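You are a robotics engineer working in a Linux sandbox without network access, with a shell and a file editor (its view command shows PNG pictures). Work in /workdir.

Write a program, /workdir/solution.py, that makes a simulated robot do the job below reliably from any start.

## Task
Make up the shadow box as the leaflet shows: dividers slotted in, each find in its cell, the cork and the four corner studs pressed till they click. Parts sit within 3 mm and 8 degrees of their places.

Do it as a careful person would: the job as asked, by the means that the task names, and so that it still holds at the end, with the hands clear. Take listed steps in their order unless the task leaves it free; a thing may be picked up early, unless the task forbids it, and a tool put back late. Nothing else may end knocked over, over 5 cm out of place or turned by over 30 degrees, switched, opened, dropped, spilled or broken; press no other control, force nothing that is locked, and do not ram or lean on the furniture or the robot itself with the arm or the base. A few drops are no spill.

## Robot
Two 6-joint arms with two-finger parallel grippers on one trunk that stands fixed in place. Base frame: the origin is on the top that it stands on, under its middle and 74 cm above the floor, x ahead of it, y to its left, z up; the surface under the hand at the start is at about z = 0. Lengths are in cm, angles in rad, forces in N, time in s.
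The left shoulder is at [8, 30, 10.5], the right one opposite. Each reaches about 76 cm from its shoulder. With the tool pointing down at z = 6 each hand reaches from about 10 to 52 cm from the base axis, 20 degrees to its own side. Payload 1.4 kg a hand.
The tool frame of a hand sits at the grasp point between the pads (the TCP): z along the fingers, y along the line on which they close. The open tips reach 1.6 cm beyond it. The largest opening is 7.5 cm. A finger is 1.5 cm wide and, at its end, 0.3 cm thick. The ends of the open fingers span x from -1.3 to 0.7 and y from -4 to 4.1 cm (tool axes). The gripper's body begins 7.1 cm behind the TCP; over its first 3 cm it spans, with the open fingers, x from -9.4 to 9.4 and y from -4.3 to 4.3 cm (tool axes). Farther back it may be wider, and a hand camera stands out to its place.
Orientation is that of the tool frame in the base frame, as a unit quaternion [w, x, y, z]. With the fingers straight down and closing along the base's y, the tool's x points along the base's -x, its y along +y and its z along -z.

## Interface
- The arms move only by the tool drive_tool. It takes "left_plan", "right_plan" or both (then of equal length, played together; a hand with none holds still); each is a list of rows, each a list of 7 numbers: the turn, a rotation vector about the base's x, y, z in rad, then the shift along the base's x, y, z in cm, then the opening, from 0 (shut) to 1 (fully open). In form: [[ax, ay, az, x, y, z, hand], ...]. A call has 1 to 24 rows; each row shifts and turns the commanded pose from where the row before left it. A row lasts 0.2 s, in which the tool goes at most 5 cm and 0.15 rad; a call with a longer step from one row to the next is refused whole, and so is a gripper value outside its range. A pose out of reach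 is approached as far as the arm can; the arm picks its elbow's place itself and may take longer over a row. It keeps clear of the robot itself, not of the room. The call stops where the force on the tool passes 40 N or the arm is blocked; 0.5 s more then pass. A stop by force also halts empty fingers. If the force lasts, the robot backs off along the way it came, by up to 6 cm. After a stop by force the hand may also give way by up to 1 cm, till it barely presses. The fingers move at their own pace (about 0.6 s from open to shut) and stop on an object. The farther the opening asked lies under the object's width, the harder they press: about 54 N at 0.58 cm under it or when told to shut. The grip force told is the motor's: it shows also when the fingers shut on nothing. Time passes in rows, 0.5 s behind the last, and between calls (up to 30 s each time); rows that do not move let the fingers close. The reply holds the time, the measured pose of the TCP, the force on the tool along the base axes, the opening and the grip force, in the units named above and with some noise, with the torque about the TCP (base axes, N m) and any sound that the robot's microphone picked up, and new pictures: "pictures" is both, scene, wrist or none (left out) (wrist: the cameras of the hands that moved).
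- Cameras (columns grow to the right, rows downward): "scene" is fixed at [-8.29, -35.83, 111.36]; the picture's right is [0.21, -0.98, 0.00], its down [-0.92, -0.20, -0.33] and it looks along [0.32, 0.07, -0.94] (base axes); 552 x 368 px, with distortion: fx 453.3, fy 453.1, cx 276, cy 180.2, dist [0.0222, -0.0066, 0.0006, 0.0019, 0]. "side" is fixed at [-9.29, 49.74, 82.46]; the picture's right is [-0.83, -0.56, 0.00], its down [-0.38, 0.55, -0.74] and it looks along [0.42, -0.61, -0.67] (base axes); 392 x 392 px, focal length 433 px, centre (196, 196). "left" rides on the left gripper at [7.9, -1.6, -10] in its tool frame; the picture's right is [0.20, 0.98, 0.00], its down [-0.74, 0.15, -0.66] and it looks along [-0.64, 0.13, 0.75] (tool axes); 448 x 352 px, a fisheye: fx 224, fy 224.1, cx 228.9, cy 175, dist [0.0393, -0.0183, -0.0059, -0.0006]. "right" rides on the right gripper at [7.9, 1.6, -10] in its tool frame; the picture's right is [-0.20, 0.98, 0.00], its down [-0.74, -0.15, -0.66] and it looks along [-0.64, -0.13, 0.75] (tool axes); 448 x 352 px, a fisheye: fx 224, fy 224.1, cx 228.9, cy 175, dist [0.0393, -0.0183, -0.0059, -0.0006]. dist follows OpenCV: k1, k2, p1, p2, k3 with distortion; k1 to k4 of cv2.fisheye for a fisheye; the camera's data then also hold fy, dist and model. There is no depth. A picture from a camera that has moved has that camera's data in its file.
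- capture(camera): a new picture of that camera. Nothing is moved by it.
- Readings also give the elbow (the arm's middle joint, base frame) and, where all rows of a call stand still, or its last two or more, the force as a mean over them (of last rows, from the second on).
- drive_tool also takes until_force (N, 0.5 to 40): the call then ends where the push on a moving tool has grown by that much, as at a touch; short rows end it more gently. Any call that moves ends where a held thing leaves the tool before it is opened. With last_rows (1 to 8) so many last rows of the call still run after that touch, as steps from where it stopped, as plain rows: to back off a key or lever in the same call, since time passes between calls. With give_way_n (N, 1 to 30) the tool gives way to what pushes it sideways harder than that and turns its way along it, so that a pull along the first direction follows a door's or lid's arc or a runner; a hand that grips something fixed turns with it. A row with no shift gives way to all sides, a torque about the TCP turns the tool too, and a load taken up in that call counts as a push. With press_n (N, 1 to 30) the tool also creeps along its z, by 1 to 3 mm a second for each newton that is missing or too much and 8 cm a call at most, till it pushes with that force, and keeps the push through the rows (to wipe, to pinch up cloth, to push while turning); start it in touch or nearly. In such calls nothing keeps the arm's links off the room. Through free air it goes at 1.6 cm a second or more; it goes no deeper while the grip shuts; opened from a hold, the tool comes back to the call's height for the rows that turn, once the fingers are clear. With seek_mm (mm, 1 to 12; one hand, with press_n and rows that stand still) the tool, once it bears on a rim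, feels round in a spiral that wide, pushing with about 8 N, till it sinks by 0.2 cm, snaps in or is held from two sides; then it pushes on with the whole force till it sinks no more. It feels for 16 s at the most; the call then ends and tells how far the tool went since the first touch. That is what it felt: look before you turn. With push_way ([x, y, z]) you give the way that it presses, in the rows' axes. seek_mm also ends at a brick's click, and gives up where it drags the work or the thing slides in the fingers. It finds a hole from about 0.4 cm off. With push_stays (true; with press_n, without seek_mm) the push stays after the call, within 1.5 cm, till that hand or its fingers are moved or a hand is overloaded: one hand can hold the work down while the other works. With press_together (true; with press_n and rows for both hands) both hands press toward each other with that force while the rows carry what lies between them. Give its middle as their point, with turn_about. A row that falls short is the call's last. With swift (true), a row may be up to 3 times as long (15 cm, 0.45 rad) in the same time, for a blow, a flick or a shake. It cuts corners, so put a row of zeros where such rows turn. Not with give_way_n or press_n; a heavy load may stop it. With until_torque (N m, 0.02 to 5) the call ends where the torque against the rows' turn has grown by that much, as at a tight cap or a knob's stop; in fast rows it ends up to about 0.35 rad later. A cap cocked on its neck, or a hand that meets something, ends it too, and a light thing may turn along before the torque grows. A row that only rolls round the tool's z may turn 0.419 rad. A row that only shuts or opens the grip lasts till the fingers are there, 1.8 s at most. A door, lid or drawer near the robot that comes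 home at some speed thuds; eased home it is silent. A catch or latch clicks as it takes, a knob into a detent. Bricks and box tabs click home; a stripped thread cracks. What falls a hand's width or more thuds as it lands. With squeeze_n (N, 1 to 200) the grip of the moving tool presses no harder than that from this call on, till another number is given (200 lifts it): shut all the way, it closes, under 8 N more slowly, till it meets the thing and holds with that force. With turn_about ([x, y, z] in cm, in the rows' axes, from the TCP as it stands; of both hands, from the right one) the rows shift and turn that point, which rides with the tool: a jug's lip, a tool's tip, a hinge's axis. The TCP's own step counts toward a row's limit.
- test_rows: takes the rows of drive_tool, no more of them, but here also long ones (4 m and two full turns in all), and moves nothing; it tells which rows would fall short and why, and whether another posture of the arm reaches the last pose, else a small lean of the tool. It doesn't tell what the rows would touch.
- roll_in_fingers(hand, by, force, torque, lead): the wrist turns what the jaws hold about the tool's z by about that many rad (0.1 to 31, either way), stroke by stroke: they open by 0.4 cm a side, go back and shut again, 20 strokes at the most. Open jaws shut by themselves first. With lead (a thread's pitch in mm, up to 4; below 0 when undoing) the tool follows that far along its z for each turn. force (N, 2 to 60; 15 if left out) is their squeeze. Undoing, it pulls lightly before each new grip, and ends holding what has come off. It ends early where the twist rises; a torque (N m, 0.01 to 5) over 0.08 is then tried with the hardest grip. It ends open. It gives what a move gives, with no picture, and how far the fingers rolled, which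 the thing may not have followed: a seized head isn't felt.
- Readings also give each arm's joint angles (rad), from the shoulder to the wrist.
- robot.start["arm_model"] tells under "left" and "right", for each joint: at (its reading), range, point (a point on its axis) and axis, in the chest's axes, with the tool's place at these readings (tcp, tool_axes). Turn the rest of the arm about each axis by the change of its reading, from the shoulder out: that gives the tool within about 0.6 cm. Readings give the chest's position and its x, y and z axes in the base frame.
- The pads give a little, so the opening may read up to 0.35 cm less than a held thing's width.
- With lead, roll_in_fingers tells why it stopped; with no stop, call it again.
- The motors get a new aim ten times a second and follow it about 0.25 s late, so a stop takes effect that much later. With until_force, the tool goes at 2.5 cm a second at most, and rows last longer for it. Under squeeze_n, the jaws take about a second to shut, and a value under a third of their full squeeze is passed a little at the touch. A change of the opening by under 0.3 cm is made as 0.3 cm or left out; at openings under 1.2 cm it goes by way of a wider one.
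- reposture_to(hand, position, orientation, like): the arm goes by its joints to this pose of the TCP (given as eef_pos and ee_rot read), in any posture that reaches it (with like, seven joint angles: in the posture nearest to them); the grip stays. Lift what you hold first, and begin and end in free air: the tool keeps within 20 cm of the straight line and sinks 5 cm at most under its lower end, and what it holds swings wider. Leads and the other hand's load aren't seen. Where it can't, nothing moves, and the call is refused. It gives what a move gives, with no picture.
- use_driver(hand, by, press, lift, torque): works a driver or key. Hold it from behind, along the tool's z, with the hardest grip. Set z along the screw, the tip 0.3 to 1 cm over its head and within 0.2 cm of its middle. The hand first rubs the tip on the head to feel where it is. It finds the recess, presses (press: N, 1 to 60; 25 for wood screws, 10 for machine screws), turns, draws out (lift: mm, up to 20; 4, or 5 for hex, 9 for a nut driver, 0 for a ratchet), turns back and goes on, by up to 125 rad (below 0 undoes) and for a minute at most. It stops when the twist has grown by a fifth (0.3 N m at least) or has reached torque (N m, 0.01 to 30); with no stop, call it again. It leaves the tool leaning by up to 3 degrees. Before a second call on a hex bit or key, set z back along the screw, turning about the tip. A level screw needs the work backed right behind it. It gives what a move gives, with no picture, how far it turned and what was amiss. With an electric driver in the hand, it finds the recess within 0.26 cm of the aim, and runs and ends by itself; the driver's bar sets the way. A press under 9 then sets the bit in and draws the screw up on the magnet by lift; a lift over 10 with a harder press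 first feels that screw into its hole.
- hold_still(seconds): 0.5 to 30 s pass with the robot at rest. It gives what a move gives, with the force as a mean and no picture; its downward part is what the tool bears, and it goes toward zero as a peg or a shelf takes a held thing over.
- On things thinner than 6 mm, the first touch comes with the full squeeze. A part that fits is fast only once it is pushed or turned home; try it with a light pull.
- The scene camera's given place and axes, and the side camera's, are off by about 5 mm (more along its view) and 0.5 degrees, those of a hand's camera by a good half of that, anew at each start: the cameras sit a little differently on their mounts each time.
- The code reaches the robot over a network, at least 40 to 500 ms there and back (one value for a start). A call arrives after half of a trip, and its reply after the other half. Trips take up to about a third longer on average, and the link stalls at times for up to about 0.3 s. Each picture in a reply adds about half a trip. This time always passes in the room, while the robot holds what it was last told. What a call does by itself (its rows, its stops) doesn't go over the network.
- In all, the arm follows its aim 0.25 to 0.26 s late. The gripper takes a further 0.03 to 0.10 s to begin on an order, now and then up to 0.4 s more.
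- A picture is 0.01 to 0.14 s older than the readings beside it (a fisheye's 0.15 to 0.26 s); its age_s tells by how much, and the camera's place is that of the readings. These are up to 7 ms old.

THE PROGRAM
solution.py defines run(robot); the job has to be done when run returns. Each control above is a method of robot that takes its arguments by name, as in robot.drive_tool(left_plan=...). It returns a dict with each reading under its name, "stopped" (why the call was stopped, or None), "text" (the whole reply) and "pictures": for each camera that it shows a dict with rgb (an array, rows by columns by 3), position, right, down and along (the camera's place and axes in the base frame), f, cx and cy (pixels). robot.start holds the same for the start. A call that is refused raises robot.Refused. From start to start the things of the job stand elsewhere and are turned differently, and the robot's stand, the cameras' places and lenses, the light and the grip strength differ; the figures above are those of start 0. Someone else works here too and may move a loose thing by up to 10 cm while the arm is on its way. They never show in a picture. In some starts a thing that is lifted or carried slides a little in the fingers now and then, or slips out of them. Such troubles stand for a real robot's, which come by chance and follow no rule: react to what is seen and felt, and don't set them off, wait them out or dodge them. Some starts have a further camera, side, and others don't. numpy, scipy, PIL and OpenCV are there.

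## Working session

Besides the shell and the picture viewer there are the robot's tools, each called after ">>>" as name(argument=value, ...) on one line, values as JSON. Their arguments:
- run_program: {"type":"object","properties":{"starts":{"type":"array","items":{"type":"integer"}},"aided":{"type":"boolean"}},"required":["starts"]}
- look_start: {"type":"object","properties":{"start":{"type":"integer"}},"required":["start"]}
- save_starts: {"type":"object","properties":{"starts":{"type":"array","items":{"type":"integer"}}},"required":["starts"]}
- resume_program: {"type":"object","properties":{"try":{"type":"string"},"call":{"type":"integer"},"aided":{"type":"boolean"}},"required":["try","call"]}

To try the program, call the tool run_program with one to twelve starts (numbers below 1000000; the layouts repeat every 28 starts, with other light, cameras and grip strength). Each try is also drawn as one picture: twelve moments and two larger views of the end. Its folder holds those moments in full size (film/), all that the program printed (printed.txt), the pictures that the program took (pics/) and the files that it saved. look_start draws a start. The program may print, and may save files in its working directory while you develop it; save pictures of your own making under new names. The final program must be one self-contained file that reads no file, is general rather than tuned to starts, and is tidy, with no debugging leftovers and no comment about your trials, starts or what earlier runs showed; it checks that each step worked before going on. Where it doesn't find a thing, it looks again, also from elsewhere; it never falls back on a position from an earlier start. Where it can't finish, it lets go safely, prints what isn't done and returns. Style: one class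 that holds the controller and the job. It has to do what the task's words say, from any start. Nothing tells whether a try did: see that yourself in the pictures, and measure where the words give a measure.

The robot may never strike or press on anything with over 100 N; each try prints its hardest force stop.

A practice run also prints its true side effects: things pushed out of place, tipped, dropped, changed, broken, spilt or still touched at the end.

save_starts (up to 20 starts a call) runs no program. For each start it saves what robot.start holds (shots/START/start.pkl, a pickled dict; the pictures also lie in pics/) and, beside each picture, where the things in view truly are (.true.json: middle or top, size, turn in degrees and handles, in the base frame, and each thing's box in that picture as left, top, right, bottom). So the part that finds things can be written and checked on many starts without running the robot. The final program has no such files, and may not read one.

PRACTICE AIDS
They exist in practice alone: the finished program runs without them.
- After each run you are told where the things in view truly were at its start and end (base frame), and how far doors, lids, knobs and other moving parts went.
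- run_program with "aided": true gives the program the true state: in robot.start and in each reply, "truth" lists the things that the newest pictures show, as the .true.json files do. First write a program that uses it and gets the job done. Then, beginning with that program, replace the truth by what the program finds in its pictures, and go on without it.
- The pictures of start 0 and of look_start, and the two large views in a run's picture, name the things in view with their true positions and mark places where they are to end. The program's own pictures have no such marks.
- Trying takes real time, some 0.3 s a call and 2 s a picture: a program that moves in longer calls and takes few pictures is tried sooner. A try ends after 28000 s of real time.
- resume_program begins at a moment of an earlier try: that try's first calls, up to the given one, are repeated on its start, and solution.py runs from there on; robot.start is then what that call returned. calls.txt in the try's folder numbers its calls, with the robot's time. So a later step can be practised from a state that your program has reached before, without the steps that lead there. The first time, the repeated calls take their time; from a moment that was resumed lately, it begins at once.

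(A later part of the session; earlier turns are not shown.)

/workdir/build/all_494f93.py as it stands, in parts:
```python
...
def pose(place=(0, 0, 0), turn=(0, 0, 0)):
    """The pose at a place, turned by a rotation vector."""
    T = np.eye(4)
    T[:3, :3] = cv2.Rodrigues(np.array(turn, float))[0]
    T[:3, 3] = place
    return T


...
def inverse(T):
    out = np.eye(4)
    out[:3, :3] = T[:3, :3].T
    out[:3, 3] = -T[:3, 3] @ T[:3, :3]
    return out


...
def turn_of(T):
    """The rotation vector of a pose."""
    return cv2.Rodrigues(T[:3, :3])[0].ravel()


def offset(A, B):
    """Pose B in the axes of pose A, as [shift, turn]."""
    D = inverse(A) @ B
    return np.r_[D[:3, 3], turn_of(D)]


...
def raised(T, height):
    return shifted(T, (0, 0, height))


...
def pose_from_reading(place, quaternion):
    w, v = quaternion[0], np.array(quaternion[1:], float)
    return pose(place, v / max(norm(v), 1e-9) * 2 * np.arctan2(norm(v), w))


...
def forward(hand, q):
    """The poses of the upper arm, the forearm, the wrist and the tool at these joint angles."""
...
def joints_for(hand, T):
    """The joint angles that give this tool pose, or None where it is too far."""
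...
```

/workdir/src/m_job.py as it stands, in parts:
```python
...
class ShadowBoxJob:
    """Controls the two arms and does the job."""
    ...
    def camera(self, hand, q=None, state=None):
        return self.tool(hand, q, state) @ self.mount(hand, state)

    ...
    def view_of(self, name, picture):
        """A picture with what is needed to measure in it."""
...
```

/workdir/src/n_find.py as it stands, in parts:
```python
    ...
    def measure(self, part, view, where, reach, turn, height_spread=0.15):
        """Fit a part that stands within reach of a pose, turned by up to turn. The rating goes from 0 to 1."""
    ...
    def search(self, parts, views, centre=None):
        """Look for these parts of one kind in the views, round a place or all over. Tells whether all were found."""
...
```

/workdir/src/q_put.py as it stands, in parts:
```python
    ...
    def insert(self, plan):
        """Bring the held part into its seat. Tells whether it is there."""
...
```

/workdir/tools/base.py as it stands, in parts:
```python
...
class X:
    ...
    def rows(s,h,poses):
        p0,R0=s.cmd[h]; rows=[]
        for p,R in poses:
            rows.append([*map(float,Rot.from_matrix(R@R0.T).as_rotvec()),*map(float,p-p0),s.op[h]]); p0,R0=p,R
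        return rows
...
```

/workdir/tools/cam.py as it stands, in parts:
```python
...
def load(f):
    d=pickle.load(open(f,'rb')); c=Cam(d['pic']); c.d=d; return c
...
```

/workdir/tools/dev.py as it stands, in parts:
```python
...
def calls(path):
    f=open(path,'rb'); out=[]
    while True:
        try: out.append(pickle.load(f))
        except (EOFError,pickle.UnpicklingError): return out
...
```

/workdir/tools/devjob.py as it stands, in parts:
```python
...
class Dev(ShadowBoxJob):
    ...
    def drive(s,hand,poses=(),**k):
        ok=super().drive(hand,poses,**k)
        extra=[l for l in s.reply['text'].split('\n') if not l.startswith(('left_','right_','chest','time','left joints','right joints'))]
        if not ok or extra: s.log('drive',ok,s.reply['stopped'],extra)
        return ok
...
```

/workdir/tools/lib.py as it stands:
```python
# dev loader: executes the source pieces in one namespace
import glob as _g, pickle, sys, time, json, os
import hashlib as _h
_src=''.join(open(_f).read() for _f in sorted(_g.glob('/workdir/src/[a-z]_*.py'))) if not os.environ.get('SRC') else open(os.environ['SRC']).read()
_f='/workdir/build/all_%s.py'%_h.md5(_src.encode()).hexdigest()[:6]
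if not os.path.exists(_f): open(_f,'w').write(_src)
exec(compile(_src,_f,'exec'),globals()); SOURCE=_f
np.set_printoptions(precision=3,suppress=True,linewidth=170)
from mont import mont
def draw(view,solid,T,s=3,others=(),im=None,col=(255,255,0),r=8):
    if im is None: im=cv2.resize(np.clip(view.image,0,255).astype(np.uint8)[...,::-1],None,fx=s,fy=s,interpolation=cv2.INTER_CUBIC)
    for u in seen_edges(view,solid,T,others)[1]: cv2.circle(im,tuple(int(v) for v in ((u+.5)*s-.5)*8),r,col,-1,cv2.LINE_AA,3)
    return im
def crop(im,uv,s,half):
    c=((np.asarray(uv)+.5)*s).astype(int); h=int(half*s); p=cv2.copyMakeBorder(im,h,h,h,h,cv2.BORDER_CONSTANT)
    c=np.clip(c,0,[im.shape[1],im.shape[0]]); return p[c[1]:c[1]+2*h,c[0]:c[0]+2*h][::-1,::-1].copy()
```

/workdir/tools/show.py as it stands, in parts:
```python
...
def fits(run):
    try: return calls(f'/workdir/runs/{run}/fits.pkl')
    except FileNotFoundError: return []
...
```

View /workdir/runs/015_start4/film.png

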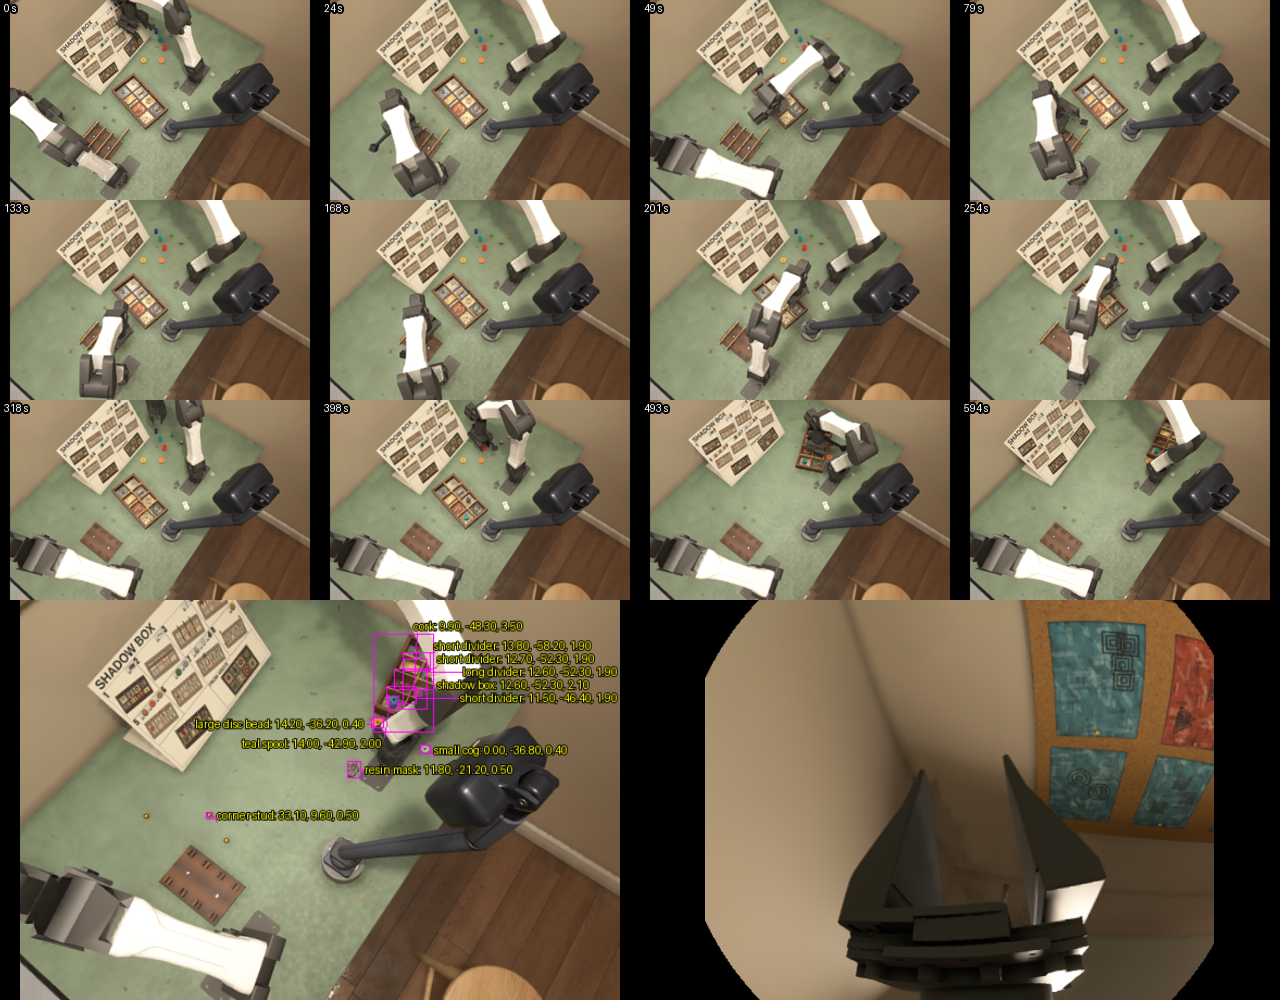

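```bash
cd /workdir; cat > tools/trace.py <<'E'
from dev import *
C=calls(f'/workdir/runs/{sys.argv[1]}/calls.pkl')
for n in range(int(sys.argv[2]),min(len(C),int(sys.argv[3])+1)):
    name,k,r=C[n]
    if name=='drive_tool':
        h='left' if 'left_plan' in k else 'right'; rows=np.array(k[h+'_plan'])
        print(n,'t%.1f'%r['time'],h[0],len(rows),'rows',rows[:,3:6].sum(0).round(2),'g%.1f'%(rows[-1,6]*7.5),{a:b for a,b in k.items() if 'plan' not in a and a!='pictures'} or '','->',r[h+'_eef_pos'],'F',r.get(h+'_mean force',r[h+'_force']),'o',r[h+'_opening'],r['stopped'] or '',r.get('heard',''))
    elif name!='test_rows': print(n,name)
E
python tools/trace.py 015_start4 264 275; echo; grep -n 'snap\|click' runs/015_start*/log.txt | cut -c1-100; python tools/trace.py 015_start3 $(grep -m1 snap runs/015_start3/log.txt | sed 's/#\([0-9]*\).*/\1/' | awk '{print $1-3, $1+6}')
```

```text
264 t470.3 r 6 rows [-0.03 -0.05  0.05] g0.0  -> [17.37, -5.44, 6.68] F [-0.63, 0.21, 1.01] o 1.46  
265 capture
266 t472.7 r 5 rows [ 0.01  0.   -0.95] g0.0  -> [17.41, -5.47, 5.87] F [-0.1, 0.0, 2.6] o 1.46  
267 t473.8 r 2 rows [-0.   -0.   -0.41] g0.0  -> [17.4, -5.46, 5.84] F [0.6, 1.4, 4.9] o 1.45  
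268 t476.6 r 10 rows [0. 0. 0.] g0.0 {'press_n': 25, 'push_way': [0, 0, -1]} -> [17.29, -5.52, 5.52] F [-0.73, 1.15, 19.32] o 1.45  snap
269 t477.6 r 1 rows [-0.09 -0.09  0.2 ] g0.0  -> [17.25, -5.57, 5.54] F [-1.4, 0.4, 23.0] o 1.45  
270 t478.8 r 1 rows [0. 0. 0.] g3.6  -> [17.45, -5.53, 2.57] F [-0.25, 0.13, 6.05] o 3.55  
271 t480.4 r 4 rows [ 0.16 -0.02  2.37] g3.6  -> [17.49, -5.81, 4.46] F [-0.5, -0.1, -0.6] o 3.55  
273 t484.9 r 15 rows [  8.24 -22.62   0.3 ] g5.0  -> [25.62, -27.74, 4.88] F [0.52, 0.7, -0.13] o 4.94  
275 t488.2 r 7 rows [-3.99 -5.2  -0.09] g5.0  -> [22.34, -32.33, 4.82] F [1.35, 2.64, 0.12] o 4.94  

runs/015_start3/log.txt:195:#262 t487 drive True None ['heard: snap']
runs/015_start4/log.txt:217:#268 t477 drive True None ['heard: snap']
runs/015_start5/log.txt:237:#304 t562 drive True None ['heard: snap']
259 capture
260 t482.9 r 4 rows [-0.   -0.01 -0.72] g0.0  -> [31.12, 11.2, 5.97] F [1.1, 1.1, 2.1] o 1.46  
261 t483.9 r 2 rows [-0.  -0.  -0.4] g0.0  -> [31.11, 11.25, 5.95] F [0.1, 0.9, 3.9] o 1.46  
262 t486.6 r 10 rows [0. 0. 0.] g0.0 {'press_n': 25, 'push_way': [0, 0, -1]} -> [30.78, 11.62, 5.57] F [1.65, -1.49, 12.99] o 1.46  snap
263 t487.5 r 1 rows [-0.32  0.44  0.06] g0.0  -> [30.81, 11.46, 5.5] F [0.3, -7.3, 15.9] o 1.46  
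264 t488.6 r 1 rows [0. 0. 0.] g3.6  -> [31.25, 11.96, 4.19] F [0.25, -4.46, 12.32] o 3.63  
265 t490.0 r 4 rows [0.45 0.31 2.44] g3.6  -> [31.36, 11.96, 4.22] F [-0.7, -2.1, 4.5] o 3.63  
267 t495.8 r 21 rows [  7.74 -52.07  42.94] g3.6  -> [39.32, -40.11, 45.46] F [0.7, 0.4, 1.3] o 3.66  
```

```bash
cd /workdir; cat > /tmp/k.py <<'E'
import sys; sys.path.insert(0,'/workdir/tools')
from dev import *
def jac(h,q):
    T=forward(h,q)[3]; return np.array([np.r_[(U[:3,3]-T[:3,3])/100,turn_of(U@inverse(T))] for U in (forward(h,q+d)[3] for d in np.eye(6)*1e-4)]).T/1e-4
for run in ['014_start0','014_start2','015_start6','015_start7','015_start5']:
    C=calls(f'/workdir/runs/{run}/calls.pkl'); r=C[0][2]; aim={h:pose_from_reading(r[h+'_eef_pos'],r[h+'_ee_rot']) for h in HANDS}; X=[];Y=[];H=[]
    for name,k,r in C[1:]:
        if name!='drive_tool': continue
        if 'press_n' in k or r['stopped']: break
        h='left' if 'left_plan' in k else 'right'
        for row in k[h+'_plan']:
            aim[h][:3,:3]=pose(turn=row[:3])[:3,:3]@aim[h][:3,:3]; aim[h][:3,3]+=row[3:6]
        q=joints_for(h,pose_from_reading(r[h+'_eef_pos'],r[h+'_ee_rot'])); qa=joints_for(h,aim[h])
        if q is None or qa is None or r[h+'_eef_pos'][2]>20: continue
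        X.append(qa-q); Y.append(-jac(h,q).T@np.r_[r[h+'_force'],r[h+'_wrist_torque']]); H.append(h)
    X=np.array(X);Y=np.array(Y);H=np.array(H)
    for h in HANDS:
        m=H==h
        if m.sum()>30: print(run,h,m.sum(),'K',np.array([np.polyfit(X[m,i],Y[m,i],1)[0] for i in range(6)]).round(0),'corr',np.array([np.corrcoef(X[m,i],Y[m,i])[0,1] for i in range(6)]).round(2),'sd',(X[m].std(0)*1e3).round(1))
E
python /tmp/k.py
```

```text
014_start0 right 136 K [ 0. 18. 41. -5. -3. -1.] corr [ 0.01  0.29  0.51 -0.09 -0.12 -0.06] sd [3.5 6.  6.7 6.4 3.5 4.1]
014_start2 left 117 K [15. 17. 26. -3. -3.  1.] corr [ 0.25  0.29  0.43 -0.08 -0.09  0.06] sd [2.9 5.4 7.  6.7 2.8 4.4]
014_start2 right 57 K [ 3. 16. 28. -9. -1.  4.] corr [ 0.03  0.21  0.35 -0.14 -0.05  0.33] sd [3.1 6.7 7.6 6.7 3.6 3.8]
015_start6 left 64 K [12. -3. 34. -2.  9.  1.] corr [ 0.27 -0.05  0.65 -0.08  0.34  0.15] sd [3.8 5.1 7.8 7.9 4.1 4.3]
015_start7 right 75 K [17. 30. 43. -6. -1.  1.] corr [ 0.28  0.44  0.49 -0.15 -0.04  0.11] sd [3.1 5.7 6.4 6.9 3.6 3.2]
015_start5 left 114 K [ 8. 25. 39. -8. -1.  2.] corr [ 0.15  0.3   0.55 -0.2  -0.04  0.24] sd [3.7 4.7 6.7 5.6 3.4 4.4]
015_start5 right 114 K [  8.   9.  29. -10.  -1.   2.] corr [ 0.13  0.16  0.42 -0.18 -0.04  0.23] sd [3.3 8.9 9.8 8.  3.2 4.6]
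```

```bash
cd /workdir; sed -n '/PLAN large bead/,$p' runs/015_start5/log.txt | grep -E 'PLAN|SEATED|insert|drive|pick F|table|close' | cut -c1-130 | head -70
```

```text
#307 t566 PLAN large bead right lean 20 cost 1.6 from [39 -20] to [37 9]  open 5.0 4.3
#309 t570 drive True None ['stops so far: 1, the hardest at 40 N']
#310 t573 drive True None ['stops so far: 1, the hardest at 40 N']
#311 t574 drive True None ['stops so far: 1, the hardest at 40 N']
#312 t576 drive True None ['stops so far: 1, the hardest at 40 N']
#312 t576  table -0.43
#313 t578 drive True None ['stops so far: 1, the hardest at 40 N']
#314 t580 drive True None ['stops so far: 1, the hardest at 40 N']
#315 t582 drive True None ['stops so far: 1, the hardest at 40 N']
#316 t584 drive True None ['stops so far: 1, the hardest at 40 N']
#317 t586 drive True None ['stops so far: 1, the hardest at 40 N']
#317 t586  close True 2.84 21.2 [-0.03 -0.01 0.07]
#318 t588 drive True None ['stops so far: 1, the hardest at 40 N']
#320 t591 drive True None ['stops so far: 1, the hardest at 40 N']
#321 t593 drive True None ['stops so far: 1, the hardest at 40 N']
#322 t595 drive True None ['stops so far: 1, the hardest at 40 N']
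#323 t597 drive True None ['stops so far: 1, the hardest at 40 N']
#325 t599 drive True None ['stops so far: 1, the hardest at 40 N']
#326 t601 drive True None ['stops so far: 1, the hardest at 40 N']
#327 t603 drive True None ['stops so far: 1, the hardest at 40 N']
#328 t605 drive True None ['stops so far: 1, the hardest at 40 N']
#329 t607 drive True None ['stops so far: 1, the hardest at 40 N']
#331 t610 drive True None ['stops so far: 1, the hardest at 40 N']
#332 t612 drive True None ['stops so far: 1, the hardest at 40 N']
#333 t613 drive True None ['stops so far: 1, the hardest at 40 N']
#334 t615 drive True None ['stops so far: 1, the hardest at 40 N']
#335 t617 drive True None ['stops so far: 1, the hardest at 40 N']
#337 t620 drive True None ['stops so far: 1, the hardest at 40 N']
#338 t622 drive True None ['stops so far: 1, the hardest at 40 N']
#339 t624 drive True None ['stops so far: 1, the hardest at 40 N']
#340 t626 drive True None ['stops so far: 1, the hardest at 40 N']
#341 t627 drive True None ['stops so far: 1, the hardest at 40 N']
#343 t630 drive True None ['stops so far: 1, the hardest at 40 N']
#344 t632 drive True None ['stops so far: 1, the hardest at 40 N']
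#345 t634 drive True None ['stops so far: 1, the hardest at 40 N']
#346 t636 drive True None ['stops so far: 1, the hardest at 40 N']
#348 t638 drive True None ['stops so far: 1, the hardest at 40 N']
#349 t639 drive True None ['stops so far: 1, the hardest at 40 N']
#349 t639 insert True
#350 t640 drive True None ['stops so far: 1, the hardest at 40 N']
#351 t642 drive True None ['stops so far: 1, the hardest at 40 N']
#352 t643 drive True None ['stops so far: 1, the hardest at 40 N']
#352 t643 SEATED large bead True share 0.85 n 58 [-0.01 0.09 0.10] [-14 16 0]
#352 t643 PLAN large cog right lean 10 cost 2.0 from [27 -35] to [19 3]  open 5.35 4.15
#354 t648 drive True None ['stops so far: 1, the hardest at 40 N']
#355 t651 drive True None ['stops so far: 1, the hardest at 40 N']
#356 t652 drive True None ['stops so far: 1, the hardest at 40 N']
#356 t652  table -0.17
#357 t654 drive True None ['stops so far: 1, the hardest at 40 N']
#358 t656 drive True None ['stops so far: 1, the hardest at 40 N']
#359 t659 drive True None ['stops so far: 1, the hardest at 40 N']
#359 t659  close True 3.23 20.3 [0.08 -0.01 0.08]
#360 t660 drive True None ['stops so far: 1, the hardest at 40 N']
#362 t666 drive True None ['stops so far: 1, the hardest at 40 N']
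#363 t668 drive True None ['stops so far: 1, the hardest at 40 N']
#364 t670 drive True None ['stops so far: 1, the hardest at 40 N']
#365 t672 drive True None ['stops so far: 1, the hardest at 40 N']
#366 t674 drive True None ['stops so far: 1, the hardest at 40 N']
#368 t676 drive True None ['stops so far: 1, the hardest at 40 N']
#370 t679 drive True None ['stops so far: 1, the hardest at 40 N']
#371 t680 drive True None ['stops so far: 1, the hardest at 40 N']
#371 t680 insert True
#372 t681 drive True None ['stops so far: 1, the hardest at 40 N']
#373 t682 drive True None ['stops so far: 1, the hardest at 40 N']
#374 t684 drive True None ['stops so far: 1, the hardest at 40 N']
#374 t684 SEATED large cog True share 0.87 n 55 [-0.10 0.02 0.08] [-10 -11 -8]
#374 t684 PLAN small bead left lean 0 cost 1.2 from [19 -5] to [37 9]  open 4.1 4.1
#376 t690 drive True None ['stops so far: 1, the hardest at 40 N']
#378 t696 drive True None ['stops so far: 1, the hardest at 40 N']
#379 t698 drive True None ['stops so far: 1, the hardest at 40 N']
```

```bash
cd /workdir; sed -i "s/'left joints','right joints'))\]/'left joints','right joints','stops so far'))]/" tools/devjob.py; sed -i '/stops so far.*\]$/{/heard/!d}' runs/015_start*/log.txt
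n=$(grep -m1 snap runs/015_start5/log.txt | sed 's/#\([0-9]*\).*/\1/'); python tools/trace.py 015_start5 $((n-1)) $((n+3)); sed -n '/PLAN small bead/,$p' runs/015_start5/log.txt | grep -E 'PLAN|SEATED|insert|drive|pick F|table|close' | cut -c1-110 | head -52
```

```text
303 t558.9 r 2 rows [ 0.    0.01 -0.4 ] g0.0  -> [23.7, 4.46, 5.69] F [0.3, 2.8, 4.5] o 1.45  
304 t561.6 r 10 rows [0. 0. 0.] g0.0 {'press_n': 25, 'push_way': [0, 0, -1]} -> [23.55, 4.4, 5.32] F [-0.56, 2.1, 15.57] o 1.45  snap
305 t562.5 r 1 rows [-0.08 -0.07 -0.04] g0.0  -> [23.5, 4.24, 5.4] F [-1.9, -0.4, 20.7] o 1.45  
306 t564.0 r 1 rows [0. 0. 0.] g3.6  -> [23.82, 4.43, 2.49] F [-1.69, 0.23, 17.49] o 3.54 stopped in row 1 (right hand): the force on the tool passed its limit at 40 N (the readings are from after the stop); the commanded pose is now the measured one 
307 t566.1 r 7 rows [-0.05 -0.28  5.54] g3.6  -> [23.63, 4.0, 7.55] F [0.1, -0.4, -0.4] o 3.54  
#374 t684 PLAN small bead left lean 0 cost 1.2 from [19 -5] to [37 9]  open 4.1 4.1
#380 t700  table 0.16
#386 t712  close True 2.0 27.0 [-0.00 -0.17 0.10]
#402 t738 insert True
#405 t741 SEATED small bead True share 0.69 n 24 [-0.00 -0.07 0.03] [1 5 0]
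#405 t741 PLAN small cog right lean 0 cost 1.0 from [30 -8] to [19 3]  open 4.25 4.25
#412 t756  table -0.36
#415 t762  close True 2.2 21.6 [0.05 0.02 0.12]
#431 t790 insert True
#434 t793 SEATED small cog True share 0.80 n 35 [0.02 0.01 0.02] [-7 0 -11]
#434 t793 PLAN thimble right lean 0 cost 2.8 from [15 -32] to [25 9]  open 3.75 3.75
#440 t793 pick False
#440 t793 PLAN thimble right lean 0 cost 2.8 from [15 -32] to [25 9]  open 3.75 3.75
#445 t793 pick False
#445 t793 PLAN thimble right lean 10 cost 3.0 from [15 -32] to [25 9]  open 3.75 3.75
#451 t793 pick False
#451 t793 PLAN thimble right lean 10 cost 3.0 from [15 -32] to [25 9]  open 3.75 3.75
#456 t793 pick False
#456 t793 PLAN thimble right lean 30 cost 5.6 from [15 -32] to [25 9]  open 3.75 3.75
#462 t793 pick False
#462 t793 PLAN domino right lean 10 cost 1.3 from [37 -30] to [31 9]  open 4.2 4.2
#467 t812  table -0.43
#470 t819  close True 2.13 21.7 [0.00 0.00 0.13]
#519 t901 insert True
#522 t905 SEATED domino True share 0.96 n 95 [0.01 -0.02 0.03] [-7 3 -2]
#522 t905 PLAN mask right lean 20 cost 1.2 from [5 -9] to [19 -6] relay open 5.1 5.1
#526 t914  table 0.07
#528 t918  close True 2.97 26.8 [-0.00 -0.02 0.02]
#534 t927  table -0.31
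#537 t932 PLAN mask right lean 0 cost 2.1 from [19 -6] to [31 3]  open 5.1 3.9000000000000004
#543 t945  table -0.32
#547 t953  close True 2.99 20.6 [0.00 -0.10 0.04]
#561 t977 insert True
#564 t981 SEATED mask True share 0.92 n 127 [-0.03 0.05 0.06] [-13 1 0]
#564 t981 PLAN corner stud left lean 10 cost 1.6 from [34 16] to [15 -1]  open 3.25 3.25
#570 t998  table -0.11
#575 t1007  close True 1.19 55.2 [0.01 0.00 0.04]
#624 t1086 insert False
```

```bash
cd /workdir; python - <<'E'
import sys; sys.path.insert(0,'/workdir/tools')
from dev import *
for run,a,b in(('015_start5',435,462),('015_start4',44,56)):
    C=calls(f'runs/{run}/calls.pkl')
    for n in range(a,b):
        if C[n][0]=='test_rows':
            k=C[n][1]; print(n,len(list(k.values())[0]),C[n][2]['text'][28:].replace("the arm would meet the robot's body",'BODY').replace('reaches the last pose','rtlp')[:130])
E
sed -n '/PLAN domino/,/SEATED domino/p' runs/015_start5/log.txt | grep -E 'glide|held' | cut -c1-100| tail -22;  sed -n '/PLAN corner/,$p' runs/015_start5/log.txt | grep -E 'glide|held|measure' | cut -c1-100
```

```text
435 16  row 15, 16 (row 15: BODY; short by 1.1 cm and 0.052 rad; no clear posture rtlp from here; it does with the tool turned by [-0.017
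436 17  row 16, 17 (row 16: BODY; short by 1.1 cm and 0.052 rad; no clear posture rtlp from here; it does with the tool turned by [-0.017
437 19  row 17, 18, 19 (row 17: BODY; short by 0.6 cm and 0.035 rad; no clear posture rtlp from here; it does with the tool turned by [-0
438 19  row 18, 19 (row 18: BODY; short by 1.1 cm and 0.0 rad; no clear posture rtlp from here; it does with the tool turned by [-0.017, 
439 24  row 23, 24 (row 23: BODY; short by 1.0 cm and 0.0 rad; no clear posture rtlp from here; it does with the tool turned by [-0.017, 
440 24  row 23, 24 (row 23: BODY; short by 1.0 cm and 0.0 rad; no clear posture rtlp from here; it does with the tool turned by [-0.017, 
441 24  row 22, 23, 24 (row 22: BODY; short by 0.3 cm and 0.052 rad; no clear posture rtlp from here; it does with the tool turned by [-0
442 24  row 22, 23, 24 (row 22: BODY; short by 0.4 cm and 0.052 rad; no clear posture rtlp from here; it does with the tool turned by [-0
443 24  row 23, 24 (row 23: BODY; short by 0.9 cm and 0.0 rad; no clear posture rtlp from here; it does with the tool turned by [-0.07, 0
444 24  row 24 (row 24: BODY; short by 5.2 cm and 0.0 rad; no clear posture rtlp from here; it does with the tool turned by [-0.07, 0.244
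445 24  row 24 (row 24: BODY; short by 5.2 cm and 0.0 rad; no clear posture rtlp from here; it does with the tool turned by [-0.07, 0.244
446 14  row 13, 14 (row 13: BODY; short by 1.3 cm and 0.052 rad; no clear posture rtlp from here; it does with the tool turned by [-0.227
447 15  row 14, 15 (row 14: BODY; short by 1.2 cm and 0.052 rad; no clear posture rtlp from here; it does with the tool turned by [-0.227
448 17  row 15, 16, 17 (row 15: BODY; short by 0.4 cm and 0.017 rad; no clear posture rtlp from here; it does with the tool turned by [-0
449 17  row 16, 17 (row 16: BODY; short by 1.2 cm and 0.0 rad; no clear posture rtlp from here; it does with the tool turned by [-0.227, 
450 22  row 21, 22 (row 21: BODY; short by 1.1 cm and 0.0 rad; no clear posture rtlp from here; it does with the tool turned by [-0.227, 
451 23  row 22, 23 (row 22: BODY; short by 1.1 cm and 0.017 rad; no clear posture rtlp from here; it does with the tool turned by [-0.227
452 24  row 23, 24 (row 23: BODY; short by 0.6 cm and 0.122 rad; no clear posture rtlp from here; it does with the tool turned by [-0.017
453 24  row 23, 24 (row 23: BODY; short by 0.6 cm and 0.122 rad; no clear posture rtlp from here; it does with the tool turned by [-0.017
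454 24  row 23, 24 (row 23: BODY; short by 0.8 cm and 0.017 rad; no clear posture rtlp from here; it does with the tool turned by [-0.017
455 24  row 24 (row 24: BODY; short by 5.0 cm and 0.017 rad; no clear posture rtlp from here; it does with the tool turned by [-0.017, 0.
456 24  row 24 (row 24: BODY; short by 5.0 cm and 0.017 rad; no clear posture rtlp from here; it does with the tool turned by [-0.017, 0.
457 13  row 12, 13 (row 12: BODY; short by 0.7 cm and 0.017 rad; no clear posture rtlp from here; it does with the tool turned by [-0.087
458 15  row 14, 15 (row 14: BODY; short by 0.6 cm and 0.017 rad; no clear posture rtlp from here; it does with the tool turned by [-0.087
459 18  row 17, 18 (row 17: BODY; short by 1.0 cm and 0.052 rad; no clear posture rtlp from here; it does with the tool turned by [-0.087
460 17  row 16, 17 (row 16: BODY; short by 0.7 cm and 0.017 rad; no clear posture rtlp from here; it does with the tool turned by [-0.087
461 23  row 22, 23 (row 22: BODY; short by 0.5 cm and 0.017 rad; no clear posture rtlp from here; it does with the tool turned by [-0.087
44 9 row 7, 8, 9 (row 7: BODY; short by 0.4 cm and 0.017 rad; no clear posture rtlp from here; it does with the tool turned by [-0.017,
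45 11 row 10, 11 (row 10: BODY; short by 1.3 cm and 0.035 rad; no clear posture rtlp from here; it does with the tool turned by [-0.017,
46 12 row 10, 11, 12 (row 10: BODY; short by 0.5 cm and 0.017 rad; no clear posture rtlp from here; it does with the tool turned by [-0.
47 13 row 12, 13 (row 12: BODY; short by 1.2 cm and 0.0 rad; no clear posture rtlp from here; it does with the tool turned by [-0.017, 0
48 16 row 15, 16 (row 15: BODY; short by 1.1 cm and 0.0 rad; no clear posture rtlp from here; it does with the tool turned by [-0.017, 0
49 24 row 23, 24 (row 23: BODY; short by 1.1 cm and 0.017 rad; no clear posture rtlp from here; it does with the tool turned by [-0.017,
50 10 row 8, 9, 10 (row 8: BODY; short by 1.0 cm and 0.052 rad; no clear posture rtlp from here; it does with the tool turned by [-0.017
51 12 row 11, 12 (row 11: BODY; short by 1.5 cm and 0.035 rad; no clear posture rtlp from here; it does with the tool turned by [-0.017,
52 12 row 10, 11, 12 (row 10: BODY; short by 1.0 cm and 0.035 rad; no clear posture rtlp from here; it does with the tool turned by [-0.
53 14 row 13, 14 (row 13: BODY; short by 1.4 cm and 0.017 rad; no clear posture rtlp from here; it does with the tool turned by [-0.017,
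54 17 row 16, 17 (row 16: BODY; short by 1.4 cm and 0.017 rad; no clear posture rtlp from here; it does with the tool turned by [-0.017,
55 24 row 23, 24 (row 23: BODY; short by 1.4 cm and 0.017 rad; no clear posture rtlp from here; it does with the tool turned by [-0.017,
#466 t811  glide err [0.11 -0.10 0.15] F [-2 0 3]
#467 t812  glide err [0.11 -0.08 0.57] F [-0 0 5]
#471 t820  glide err [-0.18 0.00 -0.56] F [-0 -0 -1]
#473 t824  held share 0.73 n 61 [-0.01 -0.05 0.01] [3 -0 3]
#479 t834  held share 0.82 n 69 [-0.01 -0.05 0.01] [-3 -0 0]
#485 t844  held share 0.79 n 68 [-0.00 -0.05 0.01] [-3 -0 -4]
#491 t854  held share 0.77 n 66 [-0.00 -0.05 0.01] [-2 -0 -4]
#497 t864  held share 0.83 n 71 [-0.01 -0.05 0.01] [-1 0 -2]
#498 t866  glide err [0.00 -0.06 0.43] F [1 2 3]
#504 t876  held share 0.80 n 68 [-0.01 -0.05 0.01] [0 0 -2]
#505 t878  glide err [0.05 0.01 0.43] F [-0 -1 0]
#511 t888  held share 0.84 n 72 [-0.01 -0.05 0.01] [-2 0 -3]
#512 t890  glide err [0.09 0.09 0.45] F [2 2 1]
#517 t898  held share 0.74 n 63 [-0.00 -0.05 0.01] [-0 -1 -6]
#518 t900  glide err [-0.04 0.10 0.30] F [1 4 2]
#519 t901  glide err [-0.02 0.08 0.48] F [0 2 3]
#520 t902  glide err [-0.01 -0.00 0.05] F [-0 1 1]
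#522 t905  glide err [0.14 -0.11 0.19] F [-2 -1 -1]
#568 t994  measure corner stud 0.84 [-0.03 0.08 -0.04 -0.00]
#570 t998  glide err [-0.04 0.04 0.44] F [-0 0 5]
#570 t998  measure corner stud 0.44 [0.55 0.16 -0.00 0.00]
#576 t1009  glide err [-0.15 0.10 -0.71] F [-1 1 -2]
#578 t1012  held share 0.55 n 6 [-0.04 0.00 -0.00] [-0 -0 0]
#581 t1016  held share 0.45 n 5 [-0.04 0.01 -0.00] [-0 0 0]
#587 t1026  held share 0.51 n 5 [-0.04 0.01 -0.00] [-0 0 0]
#591 t1032  held share 0.50 n 5 [-0.05 0.01 -0.00] [-0 0 0]
#592 t1034  glide err [-0.04 0.04 0.66] F [0 -2 6]
#597 t1042  held share 0.52 n 5 [-0.04 0.01 -0.00] [-0 0 0]
#598 t1044  glide err [0.02 -0.03 0.64] F [0 -1 6]
#601 t1048  held share 0.61 n 6 [-0.04 0.01 -0.00] [-0 0 0]
#602 t1050  glide err [-0.04 -0.01 0.61] F [-1 1 4]
#608 t1060  held share 0.54 n 5 [-0.04 0.01 -0.00] [-0 0 0]
#609 t1062  glide err [-0.01 0.07 0.62] F [2 -2 7]
#612 t1066  held share 0.54 n 5 [-0.03 0.01 -0.00] [-0 0 0]
#613 t1068  glide err [0.02 0.08 0.61] F [0 1 6]
#618 t1076  held share 0.43 n 4 [-0.03 0.01 -0.00] [-0 0 0]
#619 t1078  glide err [-0.05 0.07 0.64] F [-0 0 4]
#623 t1084  held share 0.54 n 5 [-0.04 0.01 -0.00] [-0 -0 0]
#624 t1086  glide err [-0.03 -0.00 0.65] F [-1 -1 6]
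```

```bash
cd /workdir; python tools/show.py 015_start5 5 36 3 568 570 591 473 497 522
```

```text
(no output)
```

View /workdir/v/a.png

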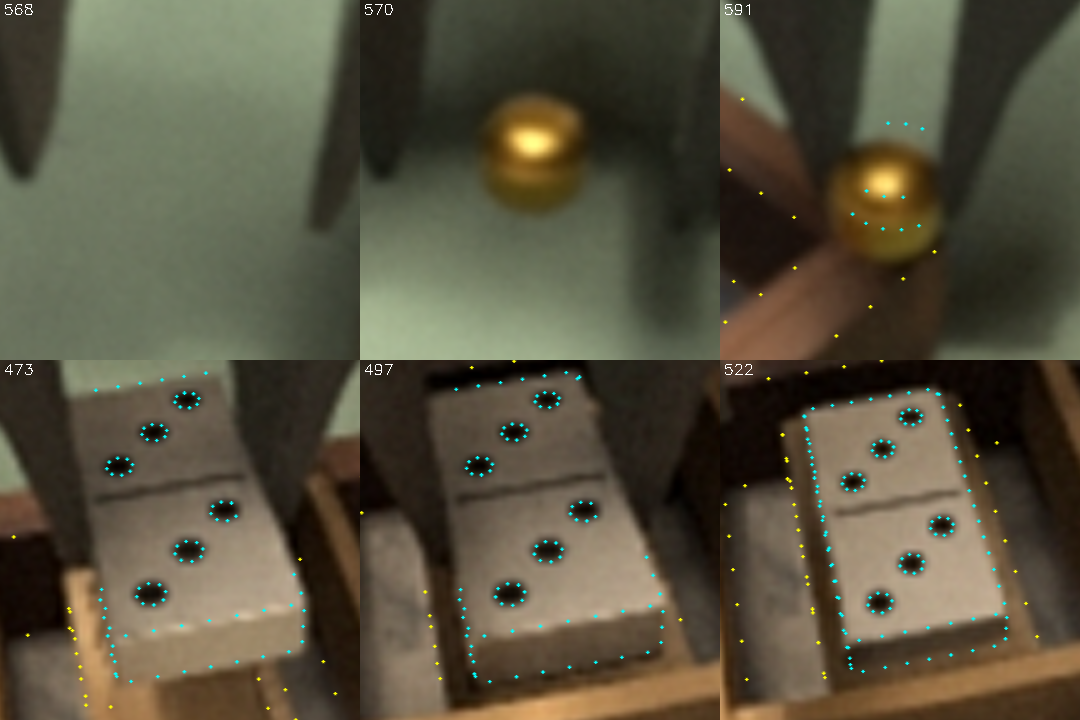

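```bash
cd /workdir; cat > tools/replay.py <<'E'
# helpers to look at recorded runs with the job's state from the snapshots
from dev import *
import glob,re
def snaps(run): return sorted((int(re.search(r'snap_(\d+)',f).group(1)),f) for f in glob.glob(f'/workdir/runs/{run}/snap_*'))
_C={}
def calls_of(run):
    if run not in _C: _C.clear(); _C[run]=calls(f'/workdir/runs/{run}/calls.pkl')
    return _C[run]
def job_at(run,n,after=False):
    C=calls_of(run); S=snaps(run); f=([f for m,f in S if m>=n] or [S[-1][1]])[0] if after else [f for m,f in S if m<n][-1]
    job=ShadowBoxJob(Record(start=C[0][2])); d=pickle.load(open(f,'rb')); job.__dict__.update(d)
    for p in job.parts:
        k=[k for k in KINDS if k.name==p.kind.name][0]
        if p.seat is not None: p.seat=min(k.goals,key=lambda g:norm(g[:2,3]-p.seat[:2,3]))
        p.kind=k
    return job
def view_at(job,run,n):
    C=calls_of(run); m=n
    while 'time' not in C[m][2]: m-=1
    job.reply=C[m][2]
    while not C[n][2].get('pictures'): n-=1
    name,p=list(C[n][2]['pictures'].items())[0]; return job.view_of(name,p)
def log_of(run):
    out=[]; kind=hand=None
    for l in open(f'/workdir/runs/{run}/log.txt'):
        m=re.match(r'#(\d+) t\d+ +(.*)',l)
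        if not m: continue
        p=re.match(r'PLAN (.*) (left|right) lean',m.group(2))
        if p: kind=[k for k in KINDS if k.name==p.group(1)][0]; hand=p.group(2)
        out.append((int(m.group(1)),m.group(2),kind,hand))
    return out
def fits_of(run): return calls(f'/workdir/runs/{run}/fits.pkl')
E
cat > /tmp/z.py <<'E'
import sys; sys.path.insert(0,'/workdir/tools')
from replay import *
for run in sys.argv[1:]:
    L=log_of(run); F=fits_of(run); out=[]
    for i,(n,t,k,h) in enumerate(L):
        if t.startswith('table') and 'None' not in t and L[i+1][1].startswith('measure') and 'stud' not in k.name:
            job=job_at(run,n); v=view_at(job,run,n); z=float(t.split()[1]); part=[p for p in job.parts if p.kind is k][0]
            w=job.measure(part,v,raised(part.pose,z),2,np.pi,0.02).place
            f=fit(v,k.solid,inverse(v.camera)@w,[1,1,1,.008,.008,.1 if k.period else 1e-4],(2,1.5,1.5,1.5)); zt=(v.camera@f.pose)[2,3]-z
            H=[x for x in F if x[0]>n and x[1]=='held'][:2]; zs=[]
            for x in H:
                v=view_at(job,run,x[0]); T=x[4][0][1]; f=fit(v,k.solid,T,[1,.03,1,.008,.008,.1 if k.period else 1e-4] if 0 else [1,1,1,.008,.008,.1 if k.period else 1e-4],(2,1.5,1.5,1.5)); zs.append(offset(T,f.pose)[2])
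            out.append(f'{k.name[:7]} {h[0]} {z:.2f} {zt:+.2f} '+'/'.join('%+.2f'%a for a in zs))
    print(run,' | '.join(out))
E
python /tmp/z.py 014_start0 014_start2 015_start3 015_start4 015_start5
```

```text
014_start0 bottle r 0.03 +0.20 -0.31/-0.29 | teal sp r -0.06 +0.02 +0.03/+0.04 | red spo r -0.05 -0.00 -0.08/-0.03
014_start2 bottle l -0.18 +0.38 +0.18/+0.09 | teal sp r -0.39 -0.09 +0.14/+0.08 | red spo r -0.00 -0.13 -0.05/-0.07
015_start3 bottle l 0.06 +0.20 -0.38/-0.43 | teal sp r -0.40 -0.11 -0.49/-0.07 | red spo l 0.26 +0.04 -0.18/-0.06 | cork r -0.06 +0.10 +0.48/+0.22 | large b l 0.09 +0.12 
015_start4 bottle r -0.28 +0.24 +0.23/+0.30 | teal sp r -0.29 -0.04 -0.04/+0.04 | red spo r -0.33 -0.04 -0.12/-0.09 | cork r -0.08 +0.02 -0.02/+0.11 | domino l 0.49 -0.08 
015_start5 bottle r -0.10 +0.28 -0.10/-0.14 | bottle r -0.22 -0.15 -0.10/-0.14 | teal sp r 0.26 -0.08 -0.04/-0.03 | red spo r -0.29 -0.05 -0.02/-0.02 | cork r -0.41 +0.34 +0.17/+0.12 | large b r -0.43 +0.05 +0.04/+0.21 | large c r -0.17 +0.08 +0.12/+0.23 | small b l 0.16 +0.10 +0.15/+0.40 | small c r -0.36 +0.15 +0.29/+0.31 | domino r -0.43 +0.06 +0.17/+0.10 | mask r 0.07 +0.00 +0.09/+0.08 | mask r -0.32 +0.05 +0.09/+0.08
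```

```bash
cd /workdir; sed -n '/PLAN short/,$p' runs/015_start7/log.txt | grep -E 'glide' | cut -c1-100; NOBOX=1 python tools/show.py 015_start7 4 62 2 74 94; python - <<'E'
import sys; sys.path.insert(0,'/workdir/tools')
from replay import *
C=calls_of('015_start7')
for n in (45,60,69,79,94,120):
    while not C[n][2].get('truth'): n-=1
    print(n,[(x['name'][:6],x['centre'],x['yaw'],x['tilt']) for x in C[n][2]['truth'] if x['name'][:4] in('shad','long') or (x['name'][:5]=='short' and x['centre'][1]<0)])
E
```

```text
#77 t191  glide err [0.15 -0.11 0.11] F [-0 -1 -1]
#99 t230  glide err [-0.01 -0.00 0.44] F [1 2 3]
#105 t240  glide err [0.01 0.03 0.33] F [2 1 5]
#109 t246  glide err [-0.09 -0.05 0.33] F [-0 -0 3]
#120 t266  glide err [-0.00 -0.02 0.34] F [0 0 4]
#126 t276  glide err [-0.08 -0.06 0.29] F [2 0 4]
#127 t278  glide err [0.15 -0.01 1.01] F [2 0 10]
45 [('shadow', [28.0, -20.0, 2.1], -90.0, 0), ('long d', [21.5, 8.3, 1.8], -90.0, 0)]
60 [('shadow', [28.0, -20.0, 2.1], -90.0, 0), ('long d', [27.9, -19.9, 4.9], -90.0, 1)]
69 [('shadow', [28.0, -20.0, 2.1], -90.0, 0), ('long d', [28.0, -20.0, 1.9], -90.0, 0)]
79 [('shadow', [28.0, -20.0, 2.1], -90.0, 0), ('long d', [28.0, -20.0, 1.9], -90.0, 0), ('short ', [27.5, -19.7, 7.3], -180.0, 1)]
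94 [('shadow', [28.0, -20.0, 2.1], -90.0, 0), ('long d', [28.0, -20.0, 1.9], -90.0, 0), ('short ', [27.6, -20.0, 4.9], -180.0, 0)]
120 [('shadow', [28.0, -20.0, 2.1], -90.0, 0), ('long d', [28.0, -20.0, 1.9], -90.0, 0), ('short ', [27.7, -20.0, 4.4], 180.0, 0)]
```

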